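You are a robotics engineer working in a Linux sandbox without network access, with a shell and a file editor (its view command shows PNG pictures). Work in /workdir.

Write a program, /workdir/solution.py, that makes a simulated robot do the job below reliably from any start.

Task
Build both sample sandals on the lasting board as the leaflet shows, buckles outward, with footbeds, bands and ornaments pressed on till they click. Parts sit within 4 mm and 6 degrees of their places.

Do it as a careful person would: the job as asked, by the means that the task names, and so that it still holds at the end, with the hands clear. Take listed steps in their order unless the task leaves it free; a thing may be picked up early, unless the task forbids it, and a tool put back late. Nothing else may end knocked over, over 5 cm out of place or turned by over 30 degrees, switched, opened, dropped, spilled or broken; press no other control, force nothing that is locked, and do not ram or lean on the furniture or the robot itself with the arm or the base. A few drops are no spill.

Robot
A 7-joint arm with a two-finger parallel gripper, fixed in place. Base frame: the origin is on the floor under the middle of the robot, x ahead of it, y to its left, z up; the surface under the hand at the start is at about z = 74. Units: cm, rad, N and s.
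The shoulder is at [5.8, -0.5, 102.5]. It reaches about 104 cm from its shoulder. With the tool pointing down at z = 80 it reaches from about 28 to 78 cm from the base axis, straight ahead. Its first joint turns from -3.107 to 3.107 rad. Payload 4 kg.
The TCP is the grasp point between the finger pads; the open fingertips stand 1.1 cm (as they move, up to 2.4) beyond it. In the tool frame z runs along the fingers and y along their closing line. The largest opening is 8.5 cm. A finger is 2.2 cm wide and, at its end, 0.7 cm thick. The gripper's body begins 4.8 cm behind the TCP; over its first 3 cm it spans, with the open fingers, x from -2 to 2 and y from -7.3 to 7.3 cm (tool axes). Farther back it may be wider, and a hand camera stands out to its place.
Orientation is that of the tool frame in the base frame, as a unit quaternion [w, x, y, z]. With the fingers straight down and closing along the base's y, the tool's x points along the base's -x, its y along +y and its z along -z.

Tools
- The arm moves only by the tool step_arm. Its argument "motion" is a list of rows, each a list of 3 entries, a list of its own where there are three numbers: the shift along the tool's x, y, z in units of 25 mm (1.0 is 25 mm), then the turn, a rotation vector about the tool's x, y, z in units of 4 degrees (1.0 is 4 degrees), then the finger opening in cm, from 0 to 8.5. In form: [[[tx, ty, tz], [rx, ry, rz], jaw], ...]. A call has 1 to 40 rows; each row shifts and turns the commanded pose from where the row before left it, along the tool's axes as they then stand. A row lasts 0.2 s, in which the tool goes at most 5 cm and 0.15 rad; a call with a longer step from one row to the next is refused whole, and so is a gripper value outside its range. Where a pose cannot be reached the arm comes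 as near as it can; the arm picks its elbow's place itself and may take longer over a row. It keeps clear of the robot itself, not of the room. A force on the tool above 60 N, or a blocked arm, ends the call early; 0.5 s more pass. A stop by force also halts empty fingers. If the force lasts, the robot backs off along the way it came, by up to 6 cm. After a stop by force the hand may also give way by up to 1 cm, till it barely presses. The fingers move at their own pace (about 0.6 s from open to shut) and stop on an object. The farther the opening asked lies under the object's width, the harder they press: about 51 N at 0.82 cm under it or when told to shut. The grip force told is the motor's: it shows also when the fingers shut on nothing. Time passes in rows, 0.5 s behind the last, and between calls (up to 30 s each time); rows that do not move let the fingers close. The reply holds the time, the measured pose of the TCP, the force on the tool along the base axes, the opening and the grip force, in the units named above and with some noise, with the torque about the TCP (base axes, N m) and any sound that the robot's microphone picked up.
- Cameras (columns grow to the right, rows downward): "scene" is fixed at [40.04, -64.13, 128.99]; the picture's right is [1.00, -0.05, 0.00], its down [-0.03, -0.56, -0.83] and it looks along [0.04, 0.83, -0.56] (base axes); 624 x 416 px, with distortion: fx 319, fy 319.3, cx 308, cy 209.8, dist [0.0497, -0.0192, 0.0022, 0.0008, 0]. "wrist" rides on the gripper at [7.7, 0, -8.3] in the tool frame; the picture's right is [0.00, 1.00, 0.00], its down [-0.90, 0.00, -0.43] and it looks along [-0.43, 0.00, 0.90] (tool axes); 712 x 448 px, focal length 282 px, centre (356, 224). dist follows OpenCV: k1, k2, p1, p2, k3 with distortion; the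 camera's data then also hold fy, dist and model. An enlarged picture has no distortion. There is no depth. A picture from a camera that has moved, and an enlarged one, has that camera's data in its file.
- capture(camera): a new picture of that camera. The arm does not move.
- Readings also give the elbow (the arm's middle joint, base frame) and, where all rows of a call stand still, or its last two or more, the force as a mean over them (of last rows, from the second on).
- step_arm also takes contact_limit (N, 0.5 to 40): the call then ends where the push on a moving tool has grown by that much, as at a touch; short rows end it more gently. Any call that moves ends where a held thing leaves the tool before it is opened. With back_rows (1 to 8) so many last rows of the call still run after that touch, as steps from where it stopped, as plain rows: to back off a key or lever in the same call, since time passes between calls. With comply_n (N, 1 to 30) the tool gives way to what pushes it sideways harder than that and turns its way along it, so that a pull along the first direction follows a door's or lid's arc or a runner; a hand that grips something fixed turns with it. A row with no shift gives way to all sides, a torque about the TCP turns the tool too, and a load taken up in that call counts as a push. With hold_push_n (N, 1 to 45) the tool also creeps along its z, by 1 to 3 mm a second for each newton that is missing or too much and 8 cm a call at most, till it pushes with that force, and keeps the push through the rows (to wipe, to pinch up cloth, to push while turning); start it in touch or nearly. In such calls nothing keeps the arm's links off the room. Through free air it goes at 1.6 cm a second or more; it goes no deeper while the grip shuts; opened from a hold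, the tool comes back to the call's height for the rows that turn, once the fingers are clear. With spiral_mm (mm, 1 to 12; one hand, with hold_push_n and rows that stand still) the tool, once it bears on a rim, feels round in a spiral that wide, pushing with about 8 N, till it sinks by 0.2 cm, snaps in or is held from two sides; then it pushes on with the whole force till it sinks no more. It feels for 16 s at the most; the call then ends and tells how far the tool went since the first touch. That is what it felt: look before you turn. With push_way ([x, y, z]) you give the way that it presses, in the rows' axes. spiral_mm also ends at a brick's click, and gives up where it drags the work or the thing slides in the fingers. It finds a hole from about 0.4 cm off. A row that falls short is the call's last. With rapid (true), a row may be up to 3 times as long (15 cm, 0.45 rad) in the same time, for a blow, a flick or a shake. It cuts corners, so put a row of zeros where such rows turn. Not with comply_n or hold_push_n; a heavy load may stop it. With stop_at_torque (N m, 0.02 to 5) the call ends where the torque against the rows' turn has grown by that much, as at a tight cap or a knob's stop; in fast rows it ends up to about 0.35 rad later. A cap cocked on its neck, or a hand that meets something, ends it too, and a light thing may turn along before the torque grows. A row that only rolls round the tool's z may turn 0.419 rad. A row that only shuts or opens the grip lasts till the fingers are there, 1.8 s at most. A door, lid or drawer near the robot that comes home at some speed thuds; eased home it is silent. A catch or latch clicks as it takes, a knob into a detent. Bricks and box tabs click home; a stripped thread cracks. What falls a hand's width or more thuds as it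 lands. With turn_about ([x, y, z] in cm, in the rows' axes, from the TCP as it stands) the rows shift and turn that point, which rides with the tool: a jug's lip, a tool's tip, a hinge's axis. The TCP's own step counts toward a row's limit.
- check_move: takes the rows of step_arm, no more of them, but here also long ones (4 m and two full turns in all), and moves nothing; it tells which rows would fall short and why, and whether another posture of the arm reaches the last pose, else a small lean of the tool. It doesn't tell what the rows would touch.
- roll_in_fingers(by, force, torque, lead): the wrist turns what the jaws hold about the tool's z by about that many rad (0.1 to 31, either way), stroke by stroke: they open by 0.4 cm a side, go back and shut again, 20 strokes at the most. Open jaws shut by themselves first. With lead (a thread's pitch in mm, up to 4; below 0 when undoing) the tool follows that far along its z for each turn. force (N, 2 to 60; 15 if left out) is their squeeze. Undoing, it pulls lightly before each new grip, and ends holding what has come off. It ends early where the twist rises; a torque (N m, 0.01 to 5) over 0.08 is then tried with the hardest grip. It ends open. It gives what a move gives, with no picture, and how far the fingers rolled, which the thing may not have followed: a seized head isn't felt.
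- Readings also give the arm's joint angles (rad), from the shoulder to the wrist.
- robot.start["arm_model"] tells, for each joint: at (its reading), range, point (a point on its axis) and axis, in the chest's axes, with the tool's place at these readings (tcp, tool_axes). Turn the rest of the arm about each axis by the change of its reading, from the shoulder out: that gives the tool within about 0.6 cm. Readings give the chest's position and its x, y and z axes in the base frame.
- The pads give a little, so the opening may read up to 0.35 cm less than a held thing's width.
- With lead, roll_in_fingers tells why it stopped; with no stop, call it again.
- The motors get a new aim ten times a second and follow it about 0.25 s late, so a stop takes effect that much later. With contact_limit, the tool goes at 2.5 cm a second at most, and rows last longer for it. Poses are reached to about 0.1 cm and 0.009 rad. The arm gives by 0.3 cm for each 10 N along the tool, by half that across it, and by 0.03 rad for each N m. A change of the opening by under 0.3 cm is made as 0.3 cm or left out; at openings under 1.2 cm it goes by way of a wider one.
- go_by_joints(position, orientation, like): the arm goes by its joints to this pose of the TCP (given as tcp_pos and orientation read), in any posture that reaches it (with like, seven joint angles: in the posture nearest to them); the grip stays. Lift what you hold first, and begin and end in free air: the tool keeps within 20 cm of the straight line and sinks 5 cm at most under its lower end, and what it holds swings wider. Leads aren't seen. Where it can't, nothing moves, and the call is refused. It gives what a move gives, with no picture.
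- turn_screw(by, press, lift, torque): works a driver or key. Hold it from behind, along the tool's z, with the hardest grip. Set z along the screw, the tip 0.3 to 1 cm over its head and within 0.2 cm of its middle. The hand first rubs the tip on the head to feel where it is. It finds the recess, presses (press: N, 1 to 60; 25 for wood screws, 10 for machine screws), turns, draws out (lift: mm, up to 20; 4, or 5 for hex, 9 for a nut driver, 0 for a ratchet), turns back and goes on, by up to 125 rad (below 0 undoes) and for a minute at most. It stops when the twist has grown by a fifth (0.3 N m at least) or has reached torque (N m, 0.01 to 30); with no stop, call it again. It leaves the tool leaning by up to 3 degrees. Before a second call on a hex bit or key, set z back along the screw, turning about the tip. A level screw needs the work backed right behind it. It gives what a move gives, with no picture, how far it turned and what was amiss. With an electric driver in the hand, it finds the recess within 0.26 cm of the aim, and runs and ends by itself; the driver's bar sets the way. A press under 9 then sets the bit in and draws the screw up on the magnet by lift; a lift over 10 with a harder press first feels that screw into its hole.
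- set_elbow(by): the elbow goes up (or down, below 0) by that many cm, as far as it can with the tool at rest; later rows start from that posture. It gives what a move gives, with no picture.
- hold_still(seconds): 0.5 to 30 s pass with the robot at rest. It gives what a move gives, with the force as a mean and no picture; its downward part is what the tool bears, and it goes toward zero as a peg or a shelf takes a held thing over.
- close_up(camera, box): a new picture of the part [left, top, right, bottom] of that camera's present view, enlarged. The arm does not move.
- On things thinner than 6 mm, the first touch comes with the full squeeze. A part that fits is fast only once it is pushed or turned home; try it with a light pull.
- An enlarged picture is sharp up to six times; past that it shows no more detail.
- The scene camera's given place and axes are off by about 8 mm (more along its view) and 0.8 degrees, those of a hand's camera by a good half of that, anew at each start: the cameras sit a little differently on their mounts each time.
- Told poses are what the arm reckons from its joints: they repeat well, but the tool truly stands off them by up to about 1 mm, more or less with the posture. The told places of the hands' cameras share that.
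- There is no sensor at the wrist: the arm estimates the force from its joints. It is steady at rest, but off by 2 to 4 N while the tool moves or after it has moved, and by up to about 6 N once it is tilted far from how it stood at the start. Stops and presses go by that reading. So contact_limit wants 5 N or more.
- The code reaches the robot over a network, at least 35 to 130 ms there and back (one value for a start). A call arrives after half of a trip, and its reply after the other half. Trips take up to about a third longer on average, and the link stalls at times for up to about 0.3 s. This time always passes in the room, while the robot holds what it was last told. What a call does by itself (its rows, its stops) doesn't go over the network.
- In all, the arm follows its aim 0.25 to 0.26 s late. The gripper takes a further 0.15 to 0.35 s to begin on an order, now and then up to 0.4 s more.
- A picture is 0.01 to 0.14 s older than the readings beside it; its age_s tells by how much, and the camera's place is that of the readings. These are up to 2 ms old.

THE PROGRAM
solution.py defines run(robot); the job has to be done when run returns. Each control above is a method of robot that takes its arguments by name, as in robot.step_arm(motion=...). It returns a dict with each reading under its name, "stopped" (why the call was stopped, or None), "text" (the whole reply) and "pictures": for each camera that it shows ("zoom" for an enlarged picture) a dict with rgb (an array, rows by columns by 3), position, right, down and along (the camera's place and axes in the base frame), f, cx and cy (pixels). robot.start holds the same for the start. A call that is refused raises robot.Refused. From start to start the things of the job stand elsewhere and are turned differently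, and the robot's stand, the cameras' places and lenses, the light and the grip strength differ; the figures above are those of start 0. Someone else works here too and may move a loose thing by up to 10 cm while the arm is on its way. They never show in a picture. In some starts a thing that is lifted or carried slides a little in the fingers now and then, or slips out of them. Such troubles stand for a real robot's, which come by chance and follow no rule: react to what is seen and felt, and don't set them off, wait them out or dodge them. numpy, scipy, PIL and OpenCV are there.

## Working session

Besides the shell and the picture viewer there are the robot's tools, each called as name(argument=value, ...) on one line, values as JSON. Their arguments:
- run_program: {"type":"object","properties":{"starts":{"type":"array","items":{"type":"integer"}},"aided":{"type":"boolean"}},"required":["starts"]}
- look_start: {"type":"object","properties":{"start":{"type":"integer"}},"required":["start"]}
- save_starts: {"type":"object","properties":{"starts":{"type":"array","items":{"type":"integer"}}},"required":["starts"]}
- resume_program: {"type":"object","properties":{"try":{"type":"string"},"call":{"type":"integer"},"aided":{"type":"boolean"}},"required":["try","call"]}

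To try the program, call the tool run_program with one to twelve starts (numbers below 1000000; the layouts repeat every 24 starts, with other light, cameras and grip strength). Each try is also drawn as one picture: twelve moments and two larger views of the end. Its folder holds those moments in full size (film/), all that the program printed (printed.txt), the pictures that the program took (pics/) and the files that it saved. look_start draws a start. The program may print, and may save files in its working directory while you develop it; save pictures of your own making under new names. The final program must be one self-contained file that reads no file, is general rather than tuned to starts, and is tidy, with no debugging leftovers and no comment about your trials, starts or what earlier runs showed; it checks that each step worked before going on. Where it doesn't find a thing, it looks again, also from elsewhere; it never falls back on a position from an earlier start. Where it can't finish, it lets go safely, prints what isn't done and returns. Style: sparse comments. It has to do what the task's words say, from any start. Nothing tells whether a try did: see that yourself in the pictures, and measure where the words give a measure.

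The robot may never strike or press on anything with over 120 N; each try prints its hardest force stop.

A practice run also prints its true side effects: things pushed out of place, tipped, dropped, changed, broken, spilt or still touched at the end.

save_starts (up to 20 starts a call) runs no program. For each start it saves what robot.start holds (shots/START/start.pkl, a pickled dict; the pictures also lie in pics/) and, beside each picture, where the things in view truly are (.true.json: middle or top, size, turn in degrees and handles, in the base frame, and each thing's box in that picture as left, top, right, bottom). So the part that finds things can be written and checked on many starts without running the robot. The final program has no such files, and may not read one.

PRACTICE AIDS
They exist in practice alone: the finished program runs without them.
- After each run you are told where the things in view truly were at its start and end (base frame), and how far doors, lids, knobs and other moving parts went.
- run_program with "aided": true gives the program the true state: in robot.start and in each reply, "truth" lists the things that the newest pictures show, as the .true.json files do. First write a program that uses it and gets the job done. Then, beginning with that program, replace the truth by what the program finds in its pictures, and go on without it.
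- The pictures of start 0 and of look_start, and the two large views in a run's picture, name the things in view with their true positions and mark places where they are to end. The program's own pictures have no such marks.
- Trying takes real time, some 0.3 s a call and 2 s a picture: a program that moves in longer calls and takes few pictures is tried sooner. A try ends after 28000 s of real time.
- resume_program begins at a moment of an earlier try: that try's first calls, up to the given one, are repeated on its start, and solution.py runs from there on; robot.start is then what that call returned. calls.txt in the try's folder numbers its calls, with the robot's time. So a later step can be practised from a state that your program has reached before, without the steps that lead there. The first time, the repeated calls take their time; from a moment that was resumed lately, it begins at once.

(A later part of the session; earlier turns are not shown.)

```bash
cd /workdir && wc -l src/*.py && cat src/f_room.py
```

```text
    72 src/a_head.py
   117 src/b_shapes.py
   174 src/c_view.py
   239 src/d_parts.py
   135 src/e_arm.py
   155 src/f_room.py
   100 src/g_eyes.py
   227 src/h_find.py
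   125 src/hh_fallen.py
   342 src/i_bench.py
   197 src/j_plan.py
   455 src/k_work.py
    18 src/z_run.py
  2356 total


# ---------------------------------------------------------------- keeping clear

CELL, EXTENT = 0.2, 125.0
MAST = np.array([-5.0, 16.0])


def box_points(box, step):
    middle, half = box[:3], box[3:]
    points = grid(*(np.linspace(-1, 1, int(np.ceil(2 * h / step)) + 1) for h in half))
    return middle + points[(np.abs(points) == 1).sum(1) >= 2] * half


@functools.lru_cache(None)
def hand_points(gap):
    """Points over the hand in the tool frame, and how far each keeps above things."""
    boxes = hand_boxes(gap)
    fingers = np.vstack([box_points(box, 0.75) for box in boxes[[2, 3, 5, 6]]])
    housings = np.array([[8.3, 0, -9.7, 1.7, 1.3, 1.8], [-2.8, 0, -11, 2.8, 1.9, 2.5], [3.9, 0, -15.8, 3.9, 4.7, 1.8]])
    body = [box_points(box, 1.6) for box in [*boxes[[0, 1, 4, 7]], *housings]]
    body = np.vstack(body + [np.c_[circle(4.0, count=12), np.full(12, z)] for z in (-10, -14, -18)])
    return np.vstack([fingers, body]), np.r_[np.full(len(fingers), 0.03), np.full(len(body), 0.5)]


def cells(points):
    return np.clip(((points[..., :2] + EXTENT) / CELL).astype(np.int32), 0, int(2 * EXTENT / CELL) - 1)


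class Room:
    """What stands about: heights over the table, the leaflet, the scene camera and the robot's mast."""

    def __init__(self, camera, leaflet=None, level=TABLE):
        self.camera, self.leaflet = camera, leaflet
        self.heights = np.full((int(2 * EXTENT / CELL),) * 2, level, np.float32)

    def add(self, shape, T, margin=0.25):
        for low, high in shape.hulls:
            low, high = apply(T, low), apply(T, high)
            upright = abs(unit(high[0] - low[0])[2]) > 0.99
            self.fill(low[:, :2] if upright else hull_of(np.vstack([low, high])), max(*low[:, 2], *high[:, 2]), margin)

    def fill(self, outline, top, margin):
        corners = (outline + EXTENT) / CELL - 0.5
        low = np.maximum(corners.min(0) - margin / CELL - 1, 0).astype(int)
        high = (corners.max(0) + margin / CELL + 3).astype(int)
        patch = self.heights[low[1]:high[1], low[0]:high[0]]
        patch[swollen(drawn([corners - low], patch.shape), margin / CELL) & (patch < top)] = top

    def height(self, points):
        at = cells(points)
        return self.heights[at[..., 1], at[..., 0]]

    def to_leaflet(self, points):
        """Distance from the leaflet, or a little less."""
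        if self.leaflet is None:
            return np.full(points.shape[:-1], 99.0)
        q = apply(inv(self.leaflet), points)
        along = unit(np.diff(LEAFLET_SIDE, axis=0))
        out = np.c_[along[:, 1], -along[:, 0]]
        across = (q[..., ::2] @ out.T - (LEAFLET_SIDE[:-1] * out).sum(1)).max(-1)
        return np.hypot(np.maximum(across, 0), np.maximum(np.abs(q[..., 1]) - LEAFLET_WIDTH / 2, 0))

    def to_tall_things(self, points):
        return np.min([self.to_leaflet(points), np.linalg.norm(points - self.camera, axis=-1) - 4,
                       np.linalg.norm(points[..., :2] - MAST, axis=-1) - 4], 0)

    def arm_clearance(self, joints):
        elbow, wrist, tool = links(joints)
        palm = tool[..., :3, 3] - 12 * tool[..., :3, 2]
        clearance = np.inf
        for a, b, radius in ((SHOULDER + 0 * elbow, elbow, 4.7), (elbow, wrist, 4.6), (wrist, palm, 4.2)):
            axis = a[..., None, :] + np.linspace(0, 1, 18)[:, None] * (b - a)[..., None, :]
            clearance = np.minimum(clearance, self.to_tall_things(axis).min(-1) - radius)
        return np.minimum(clearance, (axis[..., 2] - self.height(axis)).min(-1) - 8)

    def hand_clearance(self, tools, gap, load=None):
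        """Height to spare over things, and distance from the leaflet and the camera."""
        points, keep = hand_points(round(gap, 1))
        if load is not None:
            points, keep = np.vstack([points, load]), np.r_[keep, np.zeros(len(load))]
        over, beside = np.zeros((2, len(tools)))
        for k in range(0, len(tools), 500):
            world = points @ np.swapaxes(tools[k:k + 500, :3, :3], 1, 2) + tools[k:k + 500, None, :3, 3]
            over[k:k + 500] = (world[..., 2] - self.height(world) - keep).min(1)
            beside[k:k + 500] = self.to_tall_things(world).min(1)
        return over, beside

    def allows(self, tools, gap, load=None, over=0.0, beside=1.0):
        """Which of the tool poses the arm reaches without touching anything."""
        joints, slack = joints_for(tools)
        good = slack > 0
        if good.any():
            good[good] = self.arm_clearance(joints[good]) > beside
        if good.any():
            above, away = self.hand_clearance(tools[good], gap, load)
            good[good] = (above > over) & (away > beside)
        return good

    def passable(self, start, goal, gap, load):
        """Whether the joints can go evenly from start to goal with room to spare."""
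        count = int(np.abs(goal - start).max() / 0.04 + np.abs(goal - start)[:4].max() / 0.015) + 3
        joints = np.linspace(start, goal, count)
        tools = links(joints)[2]
        moved = np.abs(joints - start).max(1), np.abs(joints - goal).max(1)
        ease = np.clip(np.minimum(*moved) / 0.15, 0, 1)
        for free, wanted in zip((self.arm_clearance(joints), *self.hand_clearance(tools, gap, load)), (1.8, 1.5, 1.8)):
            ends = np.where(moved[0] < moved[1], free[0], free[-1]) - 0.15
            if (free < np.minimum(ends, wanted) * (1 - ease) + wanted * ease).any():
                return False
        return True

    def route(self, start, goal, gap, load=None, trail=()):
        """Postures to pass through on the way to goal; trail holds those by which the arm has come."""
        def above(joints):
            tool = links(joints)[2]
            inward = unit((SHOULDER - tool[:3, 3]) * [1, 1, 0])
            for up, back in [(5, 0), (5, 4), (11, 0), (11, 8), (20, 0), (20, 12), (34, 5), (34, 18)]:
                raised, slack = joints_for(shift(*(up * Z + back * inward)) @ tool)
                if slack > -0.1:
                    yield raised
            for lift in (0.12, 0.3, 0.55):
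                yield joints - lift * np.eye(7)[1]

        stops = [start, goal, *above(start), *above(goal), *trail]
        for stop in stops[2:]:
            stops += [np.r_[stop[:6], end[6]] for end in (start, goal) if abs(end[6] - stop[6]) > 0.5]
        places = links(np.array(stops))[2][:, :3, 3]
        costs = (12 + np.linalg.norm(places[:, None] - places, axis=2)
                 + 4 * np.abs(np.array(stops)[:, None] - stops).max(2))
        checked = set()
        while True:
            before = dijkstra(costs, indices=0, return_predecessors=True)[1]
            if before[1] < 0:
                raise Trouble('there is no free way for the arm')
            path = [1]
            while path[0] != 0:
                path.insert(0, before[path[0]])
            for leg in zip(path, path[1:]):
                if leg not in checked and not self.passable(stops[leg[0]], stops[leg[1]], gap, load):
                    costs[leg] = np.inf
                    break
                checked.add(leg)
            else:
                return [hop for a, b in zip(path, path[1:]) for hop in hops(stops[a], stops[b])]


def hops(start, goal):
    """Splits a move of the joints into pieces in which the tool keeps near a straight line."""
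    places = links(np.linspace(start, goal, 11))[2][:, :3, 3]
    bulge = np.linalg.norm(places - np.linspace(places[0], places[-1], 11), axis=1).max()
    if bulge < 9 and places[:, 2].min() > places[[0, -1], 2].min() - 2.5:
        return [goal]
    middle = (start + goal) / 2
    return hops(start, middle) + hops(middle, goal)
```

```bash
cd /workdir && cat src/j_plan.py
```

```text
# ---------------------------------------------------------------- choosing grasps

RISE = 6.5
REGRASP_COST = 2.0
PRESS_GAP = 0.8
THIN = 1.0


def opening(width):
    return min(OPEN, round(width + 1.4, 1))


def corner_heights(tools, widths):
    """How high the lowest corner of the gripping fingers is."""
    across, aside, along, height = np.moveaxis(tools[..., 2, :], -1, 0)
    return height + fingertip(widths - 0.2) * along - 1.1 * np.abs(across) - widths / 2 * np.abs(aside)


def reach_costs(part, places, lean_cost=1.0):
    """The cost of each grasp of the part at each place, as far as the arm and the surface under the part go."""
    tools = places[:, None] @ part.grasps
    floor = (places[:, 2, :3] @ part.points.T).min(1) + places[:, 2, 3]
    fine = ((tools[..., 2, 2] < -0.47) & (np.abs(tools[..., 2, 1]) < 0.5)
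            & (corner_heights(tools, part.widths) > floor[:, None] + 0.1)
            & (tools[..., 2, :] @ [10, 0, -7.9, 1] > TABLE + 0.6)
            & ((part.widths > THIN) | (np.abs(places[:, 2, :1]) > 0.9)))
    costs = np.full(fine.shape, np.inf)
    if fine.any():
        (low, slack), (high, more) = joints_for(tools[fine]), joints_for(shift(z=RISE) @ tools[fine])
        slack = np.where(np.abs(high - low).max(1) < 0.7, np.minimum(slack, more), -1)
        costs[fine] = np.where(slack > 0, 4 * np.maximum(0.25 - slack, 0), np.inf)
    return costs + part.costs + lean_cost * np.arccos(np.clip(-tools[..., 2, 2], -1, 1)) ** 2


def free_costs(room, part, place, lean_cost=1.0):
    """The cost of each grasp of the part at one place, infinite where the arm or the hand would touch something."""
    costs = reach_costs(part, place[None], lean_cost)[0]
    for width in np.unique(part.widths):
        some = np.isfinite(costs) & (part.widths == width)
        if some.any():
            tools = place @ part.grasps[some]
            snug = np.where(room.allows(tools, opening(width) + 0.8 * (opening(width) < 7.7)), 0, 0.3)
            costs[some] += np.where(room.allows(tools, opening(width)), snug, np.inf)
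    return costs


def elbow_room(room, edge):
    """For each cell of the table, how far away the nearest thing is."""
    taken = (room.heights > TABLE + 0.1) | (drawn([(edge + EXTENT) / CELL], room.heights.shape) == 0)
    foot = apply(room.leaflet, grid((1.5, LEAFLET_SIDE[-1, 0]), (-LEAFLET_WIDTH / 2, LEAFLET_WIDTH / 2), (0,)))
    taken |= drawn([(hull_of(foot) + EXTENT) / CELL], taken.shape) > 0
    return cv2.distanceTransform((~taken).astype(np.uint8), cv2.DIST_L2, 3) * CELL


def spare_places(room, part, edge):
    """Poses in which the part could be put down on the table for another grasp, and what each costs."""
    clear = elbow_room(room, edge)
    spots = grid(np.arange(-90, 90, 2.0), np.arange(-90, 90, 2.0), (0,))
    radius = np.linalg.norm(spots[:, :2] - SHOULDER[:2], axis=1)
    keep = (radius > 36) & (radius < 84) & (clear[tuple(cells(spots).T[::-1])] > 2.5)
    spots, radius = spots[keep], radius[keep]
    # A part that slips out of the fingers may skid some way, so it is kept from the table's edge.
    risks = np.maximum(2 - KDTree(resample(edge, 2.0)[0]).query(spots)[0] / 10, 0)
    places, costs = [], []
    as_it_is = [part.set_down(part.pose[:3, :3])] * (part.kind not in THICKNESS and not part.lies_flat(part.pose))
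    for rest, yaw in itertools.product(part.rests + as_it_is, np.radians(range(0, 360, 15))):
        turned = planar(0, 0, yaw) @ rest
        at = cells(spots[:, None] + apply(turned, part.points[::2]))
        margin = clear[at[..., 1], at[..., 0]].min(1)
        cost = (np.exp(-margin / 2) + np.abs(radius - 56) / 60 + risks
                + np.linalg.norm(spots[:, :2] - part.pose[:2, 3], axis=1) / 70)
        cost[margin < 1.2] = np.inf
        for _ in range(10):
            if not np.isfinite(cost).any():
                break
            best = cost.argmin()
            places.append(shift(*spots[best]) @ turned)
            costs.append(cost[best])
            cost[np.linalg.norm(spots - spots[best], axis=1) < 8] = np.inf
    return np.array(places).reshape(-1, 4, 4), np.array(costs)


def plan_transfer(room, part, here, final, edge):
    """The first move on the cheapest way to the part's seat: a grasp, and where to put it down (None: on its seat).

    here and final are the costs of the grasps where the part lies and on its seat. With no way, the grasp is None.
    """
    if (here + final).min() < REGRASP_COST + final.min() + 0.7:
        return (here + final).argmin(), None
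    if not np.isfinite(here).any() or not np.isfinite(final).any():
        return None, None
    places, extra = spare_places(room, part, edge)
    there, checked = reach_costs(part, places)[:, part.twins].min(1), np.zeros(len(places), bool)
    for _ in range(400):
        holding, resting = [final], []
        for _ in range(3 * (len(places) > 0)):
            resting.append((there + holding[-1]).min(1) + extra + REGRASP_COST)
            holding.append((there + resting[-1][:, None]).min(0))
        totals = here + np.array(holding)
        stops, first = np.unravel_index(totals.argmin(), totals.shape)
        if np.isinf(totals.min()):
            break
        way, grasp = [], first
        for left in range(stops - 1, -1, -1):
            way.append((there[:, grasp] + resting[left]).argmin())
            grasp = (there[way[-1]] + holding[left]).argmin()
        if not way:
            return first, None
        if checked[way].all():
            turned = free_costs(room, part, places[way[0]])[part.twins[:, first]].argmin()
            return first, places[way[0]] @ part.symmetries[turned]
        for k in way:
            there[k], checked[k] = free_costs(room, part, places[k])[part.twins].min(0), True
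    return None, None


def fingertip_poses(point, yaws):
    """Tool poses, upright ones first, that set the nearly shut fingertips on a point of a level surface."""
    lean, yaw = grid(np.radians(sorted(range(-42, 61, 3), key=abs)), yaws).T
    R = pointing_down(yaw, lean)
    tools = pose(R, point + 1.1 * np.sign(lean)[:, None] * R[..., 0] - fingertip(PRESS_GAP) * R[..., 2])
    return tools[joints_for(tools)[1] > 0]


def first_allowed(room, tools, gap, moves, load=None):
    """The first of the tool poses from which each of the moves leads to a free pose."""
    for some in np.array_split(tools, len(tools) // 40 + 1):
        for move in moves:
            some = some[room.allows(shift(*move) @ some, gap, load)]
        if len(some):
            return some[0]
    return None


def dragged(part, spot, way):
    """The poses through which the part goes when a spot of it is dragged by way; it trails behind that spot."""
    middle = apply(part.pose, part.shape.points.mean(0))
    lever = np.linalg.norm((middle - spot)[:2]) + 0.01
    angle = (heading(spot - middle) - heading(way) + np.pi) % (2 * np.pi) - np.pi
    share = np.linspace(0, 1, 9)[1:]
    turned = (2 * np.arctan(np.tan(angle / 2) * np.exp(-share * np.linalg.norm(way) / lever)) - angle) * (lever > 2.5)
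    return pose(turn(Z, turned), spot + share[:, None] * way) @ shift(*-spot) @ part.pose


def plan_drag(room, part, final, edge, worst):
    """A tool pose on top of the part and a shift that drags it to where its grasp costs less than worst."""
    clear, alone = elbow_room(room, edge), Room(room.camera)
    alone.add(part.shape, part.pose)
    spots = apply(part.pose, grid((-7.2, 0, 4.5) if part.kind in THICKNESS else (0,), (0,), part.top[2:]))

    def margin(places):
        at = cells(part.points[::2] @ np.swapaxes(places[:, :3, :3], 1, 2) + places[:, None, :3, 3])
        return clear[at[..., 1], at[..., 0]].min(1)

    options, now = [], margin(part.pose[None])[0]
    for spot, yaw, length in itertools.product(spots, np.radians(range(0, 360, 20)), (5, 9, 14)):
        way = length * turn(Z, yaw) @ X
        places = dragged(part, spot, way)
        if margin(places).min() >= min(now - 0.2, 0.8) and margin(places)[-1] > 1.2:
            cost = (reach_costs(part, places[-1:])[0] + final).min()
            options.append((cost + length / 20 + np.exp(-margin(places)[-1] / 1.5), spot, way, places[-1]))
    for cost, spot, way, place in sorted(options, key=lambda option: option[0]):
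        if cost < worst:
            tools = fingertip_poses(spot, heading(spot - SHOULDER) + np.radians(range(-90, 270, 30)))
            tools = tools[alone.hand_clearance(shift(z=0.2) @ tools, PRESS_GAP)[0] > 0]
            tool = first_allowed(room, tools, PRESS_GAP, [0 * Z, RISE * Z, way / 2, way, way + 3 * Z])
            if tool is not None and (free_costs(room, part, place) + final).min() < worst:
                return tool, way
    return None


def plan_shove(room, part):
    """A tool pose beside the part and a shift that topples it or pushes it into the open."""
    points = apply(part.pose, part.shape.points)
    top = points[points[:, 2] > points[:, 2].max() - 0.5]
    alone = Room(room.camera)
    alone.add(part.shape, part.pose)
    ways = turn(Z, np.radians(range(0, 360, 15))) @ X
    paths = points + np.arange(1, 7)[:, None, None] * ways[:, None, None]
    blocked = ((room.height(paths) > paths[..., 2] + 0.3) | (room.to_leaflet(paths) < 1)).mean((1, 2))
    radius = np.linalg.norm((points.mean(0) + 4 * ways - SHOULDER)[:, :2], axis=1)
    face_down = ways @ part.pose[:3, 2] * (part.kind not in BANDS)
    costs = (6 * blocked + np.ptp(points @ ways.T, axis=0) / part.size + np.abs(radius - 56) / 15 + face_down
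             + np.random.default_rng(part.shoves).uniform(0, 0.4 * part.shoves, len(ways)))
    for way, run_up in itertools.product(ways[np.argsort(costs)], (2.0, 3.0, 4.5)):
        first = top[(top @ way).argmin()]
        spot = (first + top.mean(0)) / 2
        spot = np.r_[(spot - way * (run_up + (spot - first) @ way))[:2], top[:, 2].max() - 0.6]
        tools = fingertip_poses(spot, heading(way) + np.radians(range(0, 360, 45)))
        tools = tools[alone.hand_clearance(tools, PRESS_GAP)[0] > 0]
        way = way * (run_up + 2.5)
        tool = first_allowed(room, tools, PRESS_GAP, [0 * Z, way, way / 2, RISE * Z, way + RISE * Z])
        if tool is not None:
            return tool, way
    raise Trouble('it can neither be gripped nor pushed')
```

```bash
cd /workdir && cat src/k_work.py src/z_run.py
```

```text
# ---------------------------------------------------------------- building

TRIES = 18
SQUEEZE = 1.0
GUIDE_FORCE, FULL_FORCE = 16.0, 48.0
NUDGED = [0.5, 0.5, 0.15, 0.005, 0.005, 0.02]


def padded(points, margin=1.0):
    return (points[:, None] + grid((-margin, margin), (-margin, margin), (0,))).reshape(-1, 3)


class Builder(Bench):
    """Puts the parts on, one by one."""

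    def seat(self, part):
        return (part.base.pose if part.base else self.board) @ part.seat

    def miss(self, part, place):
        """How far a part at the place is from its seat at most: sideways, and in height."""
        return mismatch(part, place, self.seat(part))

    def add(self, part):
        if part.done: return  #DEV
        for _ in range(TRIES):
            try:
                if self.in_hand is not None:
                    self.put_aside()
                if part.pose is None:
                    self.find(part)
                self.advance(part)
            except (Trouble, self.arm.robot.Refused) as trouble:
                print(f'{part.name}: {trouble}')
                log('TROUBLE', trouble)  #DEV
                part.pose, part.upset = None, True
                self.regain_balance()
            checkpoint(self, part.name)  #DEV
            if part.done:
                return
            if part.vain_searches > 3:
                break
        raise Trouble(f'the {part.name} would not go on')

    def regain_balance(self):
        """After a trouble: notes whether the part is still in the hand, and draws the hand up."""
        if self.in_hand is not None and self.width > THIN and not self.arm.squeezing:
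            self.in_hand = None
        if self.arm.tool[2, 3] < TABLE + 16:
            self.arm.glide(shift(z=3) @ self.arm.aim)

    def find(self, part):
        self.arm.grip(OPEN)
        near = self.arm.tool[:3, 3] * [1, 1, 0] + TABLE * Z
        views = [self.look_at(patch(shift(*near), (-18, 18), (-18, 18)), 42)]
        if part.upset:
            views.append(self.check_board())
            seat = self.seat(part)
            if np.linalg.norm((near - seat[:3, 3])[:2]) < 12 or part.vain_searches:
                with contextlib.suppress(Trouble):
                    part.pose, part.upset = self.study(part, seat[:3, 3], seat), False
        self.sweep(views, part)
        part.vain_searches = part.vain_searches + 1 if part.pose is None else 0
        if part.pose is None:
            self.forget_near(near, np.inf)
            raise Trouble('it was not found')

    def advance(self, part):
        """Brings the part one move nearer to its seat."""
        sideways, height = self.miss(part, part.pose)
        if sideways < 0.5 and height < 0.9 and part.clicked:
            part.done = True
            return
        if sideways < 0.5 and height < 0.9 and part.presses < 3:
            return self.press_home(part)
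        if sideways < 0.3 and height < 0.25:
            part.done = True
            return print(f'{part.name}: it sits home, but no click was heard')
        room = self.room(part)
        final = free_costs(room, part, self.seat(part), 2.0)[part.twins].min(0)
        here = free_costs(room, part, part.pose)
        direct = (here + final).min()
        log('advance', part.name, show(part.pose), 'direct', round(direct, 2), 'here', round(here.min(), 2), 'final', round(final.min(), 2))  #DEV
        flat = part.kind not in BANDS and part.pose[2, 2] > 0.99 and part.pose[2, 3] < TABLE + 0.3
        if flat and (np.isinf(here).all() or part.kind in THICKNESS and direct > final.min() + 1.5):
            worst = min(direct - 0.7, final.min() + 2.5) if np.isfinite(here).any() else np.inf
            for costs in (final, np.zeros(len(final))):
                drag = plan_drag(room, part, costs, self.edge, worst)
                if drag is not None:
                    return self.drag(part, *drag)
                if np.isfinite(here).any():
                    break
        grasp, place = plan_transfer(room, part, here, final, self.edge)
        if grasp is None:
            return self.shove(part, *plan_shove(room, part))
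        self.pick(part, grasp)
        if place is None:
            self.mount(part)
        else:
            self.put_down(place)

    def sighted(self, part, view, least):
        """Measures a resting part anew, if the view shows it near where it was last seen."""
        for play, angle in ((0.6, 0.1), (1.8, 0.35)):
            with contextlib.suppress(Trouble):
                place, share = fit_level([view], part.shape, part.pose, play, angle, self.around(part))
                log('sight', show(part.pose), show(place), round(share, 2))  #DEV
                if share > least:
                    part.pose = buckle_righted(view, part, place)
                    return True
        return False

    def approach(self, part, grasp):
        """Brings the hand over a resting part, making sure that this still lies where it was seen."""
        expected = apply(part.pose, part.points)
        self.go(shift(z=RISE) @ part.pose @ grasp)
        hidden = self.eyes.misses(apply(inv(self.arm.tool), expected)).mean() > 0.5
        seen = not hidden and self.sighted(part, self.eyes.look(padded(expected, 1.5)), 0.62)
        if not seen and not self.sighted(part, self.look_at(padded(expected, 2.5), 30), 0.5):
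            raise Trouble('it is not where it was')
        moved = np.linalg.norm(apply(part.pose, part.points) - expected, axis=1).max()
        goal = part.pose @ grasp
        if moved > 3 or moved > 0.5 and not self.room(part).allows(goal[None], self.arm.jaw, over=-0.1)[0]:
            raise Trouble('it lies otherwise than was thought')
        if not seen:
            self.go(shift(z=RISE) @ goal)
        self.arm.move(shift(z=RISE - 1) @ goal)
        return goal

    def forget_near(self, place, reach=16):
        for part in self.parts:
            if not part.done and part.pose is not None and np.linalg.norm(part.pose[:2, 3] - place[:2]) < reach:
                part.pose = None

    def drag(self, part, tool, way):
        log('drag', show(tool), way.round(1))  #DEV
        arm = self.arm
        arm.grip(PRESS_GAP)
        tool = self.approach(part, inv(part.pose) @ tool)
        arm.touch(shift(z=1) @ tool, step=0.4)
        if arm.tool[2, 3] < tool[2, 3] + 1.4:
            arm.touch(shift(z=0.2 - part.top[2]) @ tool)
        part.pose = None
        if abs(arm.tool[2, 3] - tool[2, 3]) > 0.45:
            raise Trouble('the fingers did not come down on its top')
        arm.move(shift(z=-0.15) @ arm.aim)
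        arm.move(shift(*way) @ arm.aim, step=0.6)
        arm.lift_off(3.5)
        self.find(part)

    def shove(self, part, tool, way):
        log('shove', show(tool), way.round(1))  #DEV
        arm = self.arm
        arm.grip(PRESS_GAP)
        tool = self.approach(part, inv(part.pose) @ tool)
        part.shoves += 1
        part.pose, part.upset = None, True
        arm.touch(tool, step=0.4)
        arm.touch(shift(*way) @ arm.aim, step=0.4)
        arm.glide(shift(*-0.3 * unit(way)) @ arm.aim)
        arm.lift_off(RISE)

    def pick(self, part, choice):
        arm, grasp, width = self.arm, part.grasps[choice], part.widths[choice]
        log('pick', grasp[:3, 3].round(2), 'width', round(width, 2), 'lean', np.degrees(np.arctan2((part.pose @ grasp)[2, 0], -(part.pose @ grasp)[2, 2])).round())  #DEV
        arm.grip(opening(width))
        goal = self.approach(part, grasp)
        # If it has to be picked up again, other grasps get their turn.
        alike = np.abs(part.grasps - grasp).max((1, 2)) < 0.7
        part.costs = part.costs + 0.2 * alike * (part.picks > 0)
        part.picks += 1
        arm.touch(goal, step=0.4, near=0.35)
        if arm.tool[2, 3] > goal[2, 3] + 0.35:
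            part.costs = part.costs + alike
            self.forget_near(goal[:3, 3])
            raise Trouble('the fingers came down on something')
        arm.grip(width - SQUEEZE)
        if abs(arm.gap - width) > 1 or width > THIN and not arm.squeezing:
            arm.grip(opening(width))
            raise Trouble('the fingers missed it')
        held = inv(arm.tool) @ part.pose
        self.in_hand, self.grasp, self.width, self.picked_at = part, grasp, width, goal
        self.held, self.grip_seen = shift(y=-(held @ grasp)[1, 3]) @ held, False
        arm.move(shift(z=RISE) @ arm.aim, step=1.5)

    def look_at_load(self):
        return self.eyes.look(padded(apply(self.arm.tool, self.load())))

    def weigh_up(self, view):
        """Measures how the part sits in the fingers; it may have slid and swung about their closing line."""
        part, expected = self.in_hand, view.tool @ self.held
        squeezed = (self.arm.gap - 0.16) / self.width if part.kind == 'outsole' else 1
        shape, pinch = part.shape.squeezed(self.held, squeezed), inv(self.held) @ shift(z=fingertip(self.width) - 0.5)
        frame = pinch @ pose(turn(Y, np.arctan2(pinch[2, 0], pinch[2, 2])))
        guesses = [(expected, [0.3, 0.2, 0.25, 0.02, 0.03, 0.025]), (expected, [0.6, 0.15, 0.3, 0.03, 0.1, 0.2])]
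        guesses += [(expected @ frame @ pose(turn(Y, swing)) @ inv(frame), [1.1, 0.15, 1.2, 0.03, 0.1, 0.04])
                    for swing in np.radians(sorted(range(-40, 41, 8), key=abs))]
        place, share = None, 0
        for k, (guess, spread) in enumerate(guesses):
            with contextlib.suppress(Trouble):
                found = fit([view], shape, guess, spread, frame, self.around(part))
                place, share = found if found[1] > share + 0.04 * (k > 0) else (place, share)
            if share > 0.87:
                break
        log('in hand', k, place is not None and tw(inv(view.tool) @ place @ inv(self.held)), round(share, 2))  #DEV
        self.grip_seen = share > 0.65
        if not self.grip_seen:
            raise Trouble('it has slid in the fingers')
        self.held = inv(view.tool) @ place
        if buckle_righted(view, part, place) is not place:
            raise Trouble('its buckle is on the other side')

    def let_go(self):
        part, arm = self.in_hand, self.arm
        part.pose, self.in_hand = arm.tool @ self.held, None
        arm.grip(opening(self.width))
        arm.move(shift(z=RISE) @ arm.aim)

    def put_down(self, place):
        part, arm = self.in_hand, self.arm
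        log('put down', show(place))  #DEV
        self.go(shift(z=RISE) @ place @ inv(self.held))
        if self.width > THIN:
            self.weigh_up(self.look_at_load())
        goal = place @ inv(self.held)
        arm.move(shift(z=3) @ goal)
        arm.touch(shift(z=0.6) @ goal, step=0.4)
        if arm.tool[2, 3] > goal[2, 3] + 0.9:
            self.forget_near(place[:3, 3])
            raise Trouble('something lies where it was to be put down')
        arm.touch(shift(z=-0.15) @ goal)
        self.let_go()
        part.pose = place
        if not part.lies_flat(place):
            part.pose, part.upset = None, True

    def put_aside(self):
        """Puts the part back where it was picked up, however it sits in the fingers."""
        part, sag = self.in_hand, TABLE - apply(self.picked_at, self.load())[:, 2].min()
        self.go(shift(z=4 + max(sag, 0)) @ self.picked_at)
        self.arm.touch(self.picked_at, step=0.3)
        self.let_go()
        part.pose = None

    def hidden_share(self, tool, points):
        """How many of the points the hand and its load would hide from the camera."""
        eye, local = self.eyes.mount[:3, 3], apply(inv(tool), points)
        rays = local[:, None] + np.linspace(0, 1, 100)[:, None] * (eye - local)[:, None]
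        return np.mean(self.eyes.misses(local) | self.in_hand.shape.contains(apply(inv(self.held), rays)).any(1))

    def hover(self, part):
        """Holds the part above its seat so that the camera sees both; returns which way round it will go on."""
        room, seat = self.room(), self.seat(part)
        goals = seat @ part.symmetries @ inv(self.held)
        feet = apply(seat, part.points[part.points[:, 2] < 0.01]) + part.depth * Z
        joints, slack = joints_for(goals)
        costs = (np.arccos(np.clip(-goals[:, 2, 2], -1, 1)) ** 2 + 4 * np.maximum(0.25 - slack, 0)
                 + 0.03 * np.abs(joints - self.arm.joints).max(1))
        for k in np.argsort(costs):
            if not room.allows(goals[k][None], opening(self.width), over=-0.25)[0]:
                continue
            heights, shares = part.depth + np.array([3, 4.5, 2]), (0, 0.5, 1)
            ahead = unit(goals[k][:3, 0] * [1, 1, 0])
            if part.kind in THICKNESS:
                heights, shares = (heights, shares) if self.grip_seen else ((8, 9.5, 11), (1,))
                offsets = [seat[:3, 1] * way * 7.5 + up * Z for way in (-part.side, part.side) for up in heights]
            else:
                offsets = [across * np.cross(Z, ahead) - back * ahead + up * Z
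                           for across, back, up in grid((0, 2.5, -2.5), (3, 2, 4.5, 1, 0, -2), heights)]
                offsets.sort(key=lambda offset: self.hidden_share(shift(*offset) @ goals[k], feet) // 0.26)
            for offset in offsets:
                tools = pose(p=offset * grid(shares, (1,))[:, [0, 0, 1]]) @ goals[k]
                if room.allows(tools, self.arm.gap, self.load(), over=0.3).all():
                    log('hover', (offset @ goals[k][:3, :3]).round(1))  #DEV
                    self.go(tools[-1])
                    return part.symmetries[k], offset[2]
        raise Trouble('it cannot be put on as it is held')

    def sight_base(self, part, view):
        """Measures the base in the same picture as the held part, so that the camera's errors cancel."""
        base = part.base if part.base and part.base.base else None
        shape, expected = (base.shape, base.pose) if base else (self.board_shape, self.board)
        others = [(part.shape, view.tool @ self.held), *self.around(base)]
        level = shift(*shape.points.mean(0))
        across_view = level @ pose((inv(expected) @ view.camera)[:3, :3])
        place, share = None, 0
        for frame, spread in ((level, NUDGED), (level, [1.0, 1.0, 0.2, 0.005, 0.005, 0.03]),
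                              (across_view, [0.7, 0.7, 0.4, 0.008, 0.008, 0.008])):
            found = fit([view], shape, expected, spread, frame, others)
            place, share = found if found[1] > share + 0.05 else (place, share)
            log('base', show(expected), tw(inv(expected) @ found[0]), round(found[1], 2))  #DEV
            if share > 0.7:
                break
        if share < 0.45:
            raise Trouble('its base is not where it was')
        if part.kind in BANDS:
            # Seen at a slant, the outline tells only roughly where along the sole the slots lie.
            slots = Shape()
            add_slots(slots, part.kind, part.side, THICKNESS['footbed'] - 0.07, 0.07)
            with contextlib.suppress(Trouble):
                closer, share = fit([view], slots, place, [0.35, 0.1, 0.01, 0.001, 0.001, 0.005],
                                    shift(*slots.points.mean(0)), others)
                log('slots', tw(inv(place) @ closer), round(share, 2))  #DEV
                place = closer if share > 0.7 else place
        self.carry_along(place @ inv(expected), part.side if base else None)

    def has_turned(self):
        """Looks whether the held part has turned in the fingers since it was last seen."""
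        before = self.held
        self.weigh_up(self.look_at_load())
        return apart(before, self.held)[1] > 0.07

    def push_on(self, part, goal):
        """Lowers the held part onto its seat and presses; tells whether it has gone in far enough to be let go."""
        arm, clicks, home = self.arm, self.arm.clicks, goal[2, 3]
        entered = home + (0.17 if part.kind in ORNAMENTS else 0.35 if part.base else 0.55)

        def on_rim():
            return arm.clicks == clicks and entered - 0.05 < arm.tool[2, 3] < home + part.depth + 0.3

        arm.touch(shift(z=part.depth + 0.5) @ goal, step=0.4)
        if part.kind == 'flower' and self.has_turned():
            return False
        if arm.tool[2, 3] < home + part.depth + 0.9:
            arm.glide(rest=1)
            arm.touch(shift(z=-0.2) @ goal)
        log('touched', (arm.tool - goal)[:3, 3].round(2))  #DEV
        if part.base and on_rim():
            arm.press(GUIDE_FORCE, home + 0.12)
            log('guided', (arm.tool - goal)[:3, 3].round(2))  #DEV
        if part.base and on_rim():
            arm.feel_round(GUIDE_FORCE)
            log('felt', (arm.tool - goal)[:3, 3].round(2))  #DEV
        went_in = arm.tool[2, 3] < entered
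        if went_in and part.clicks and arm.clicks == clicks:
            arm.press(FULL_FORCE, home - 0.3)
            log('pressed', (arm.tool - goal)[:3, 3].round(2))  #DEV
        part.clicked, part.presses = arm.clicks > clicks, 0
        if went_in and part.kind not in THICKNESS and not part.clicked:
            # It may only have given way in the fingers.
            self.weigh_up(self.look_at_load())
            sideways, height = self.miss(part, arm.tool @ self.held)
            log('unclicked', round(sideways, 2), round(height, 2))  #DEV
            went_in = sideways < 0.5 and height < part.depth - 0.15
        return went_in or part.clicked

    def mount(self, part):
        arm = self.arm
        if part.kind in THICKNESS:
            self.hover(part)
            self.weigh_up(self.look_at_load())
        for _ in range(4):
            turned, height = self.hover(part)
            both = np.vstack([apply(T, part.points) for T in (arm.tool @ self.held, self.seat(part))])
            view = self.eyes.look(padded(both, 1.5))
            self.weigh_up(view)
            if part.kind in ORNAMENTS and (self.grasp @ self.held)[2, 2] < 0.97:
                raise Trouble('it has tipped in the fingers')
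            self.sight_base(part, view)
            goal = self.seat(part) @ turned @ inv(self.held)
            if not self.room().allows(goal[None], opening(self.width), over=-0.25)[0]:
                continue
            arm.move(shift(z=height) @ goal)
            if self.push_on(part, goal):
                self.let_go()
                part.pose = self.seat(part) @ turned
                return self.inspect(part)
            arm.move(shift(z=height + goal[2, 3] - arm.aim[2, 3]) @ arm.aim, step=0.6)
        raise Trouble('it does not go in')

    def inspect(self, part):
        """Measures a part that has just been put on."""
        view = self.eyes.look(padded(apply(part.pose, part.points)))
        expected, others, best = part.pose, self.around(part), (None, 0)
        frame, rise = shift(*part.shape.points.mean(0)), 0.05 if part.clicked else 0.2
        for play, angle, search in ((0.1, 0.01, False), (0.5, 0.05, True)):
            found = fit([view], part.shape, expected, [play, play, rise, 0.01, 0.01, angle], frame, others, search)
            best = max(best, found, key=lambda other: other[1])
            log('inspect', tw(inv(self.seat(part)) @ best[0]), round(best[1], 2))  #DEV
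            if best[1] > 0.75:
                break
        part.pose = best[0] if best[1] > 0.55 else expected if part.clicked else None
        if part.pose is None:
            raise Trouble('it is not on its seat')
        sideways, height = self.miss(part, part.pose)
        log('miss', round(sideways, 2), round(height, 2), part.clicked)  #DEV
        part.done = part.clicked or (not part.clicks and sideways < (0.35 if part.base else 0.21) and height < 0.3)

    def press_home(self, part):
        """Presses on top of a part that sits on its seat; an outsole is also eased into its recess."""
        arm, clicks, seat = self.arm, self.arm.clicks, self.seat(part)
        spots = [part.top] if part.base else [part.top + x * X for x in (-9.5, 0, 3)]
        spot = max(spots, key=lambda spot: np.linalg.norm(apply(seat, spot) - apply(part.pose, spot)))
        point, along = apply(part.pose, spot), heading(seat[:, 0])
        tools = fingertip_poses(point, [along, along + np.pi])
        tool = first_allowed(self.room(part), tools, PRESS_GAP, [0 * Z, RISE * Z])
        if tool is None:
            raise Trouble('its top cannot be reached')
        arm.grip(PRESS_GAP)
        self.go(shift(z=3) @ tool)
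        arm.move(shift(z=1.5) @ tool, rest=1)
        arm.touch(shift(z=-0.5) @ tool)
        if not part.base:
            way = (apply(seat, spot) - point) * [1, 1, 0]
            arm.move(shift(z=-0.15) @ arm.aim)
            arm.move(shift(*(way + 0.15 * unit(way))) @ arm.aim, step=0.15, rest=1)
        elif arm.clicks == clicks:
            arm.press(FULL_FORCE + 3 * part.presses if part.clicks else GUIDE_FORCE, tool[2, 3] - 1.5)
        part.presses += 1
        part.clicked = arm.clicks > clicks
        if part.clicked:
            part.pose = shift(z=(seat - part.pose)[2, 3]) @ part.pose
        arm.lift_off(RISE)
        arm.grip(OPEN)
        self.inspect(part)

    def check(self):
        """Looks the finished sandals over against the board; returns the parts that are not seen to sit right."""
        self.arm.grip(OPEN)
        area = patch(self.board @ shift(z=BOARD_TOP + 3), (-13, 13), (-11, 11))
        doubtful = [part for part in self.parts if part.clicks]
        for yaw in (0, 1.6, -1.6, 2.5):
            view = self.look_at(area, 25, yaw=heading(self.board[:, 0]) + yaw)
            board = fit([view], self.board_shape, self.board, NUDGED, others=self.around(None))[0]
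            doubtful = [part for part in doubtful if not self.sits_right(part, view, board)]
            if not doubtful:
                break
        return doubtful

    def sits_right(self, part, view, board):
        seat = functools.reduce(np.matmul, [other.seat for other in [part, *part.bases()][::-1]], board)
        try:
            place, share = fit([view], part.shape, board @ inv(self.board) @ part.pose,
                               [0.4, 0.4, 0.1, 0.01, 0.01, 0.05], others=self.around(part))
        except Trouble:
            return False
        log('check', part.name, tw(inv(seat) @ place), round(share, 2))  #DEV
        return share > 0.5 and apart(place, seat)[0] < 0.4

    def stand_clear(self):
        """Leaves the hand empty, open and well above the bench."""
        arm = self.arm
        if self.in_hand is not None:
            try:
                self.put_aside()
            except Trouble:
                arm.glide(shift(z=TABLE - arm.tool[2, 3]) @ arm.tool, step=0.5, contact_limit=6)
                self.let_go()
        if arm.tool[2, 3] < TABLE + 20:
            for up in (14, 9, 4):
                if self.room().allows(shift(z=up) @ arm.aim[None], arm.jaw)[0]:
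                    arm.glide(shift(z=up) @ arm.aim)
                    break
        arm.grip(OPEN)


def run(robot):
    builder = begin(robot, Builder)  #DEV builder = Builder(robot)
    try:
        builder.survey()
        for part in builder.parts:
            builder.add(part)
        for part in builder.check():
            print(f'The {part.name} went on, but was not seen to sit right at the end.')
    except Exception as trouble:
        import traceback; traceback.print_exc()  #DEV
        print(f'Stopped: {trouble}.')
    with contextlib.suppress(Trouble, robot.Refused):
        builder.stand_clear()
    missing = [part.name for part in builder.parts if not part.done]
    print(f"Not done: {', '.join(missing)}." if missing else 'Both sandals are built.')
    dump(builder)  #DEV
```

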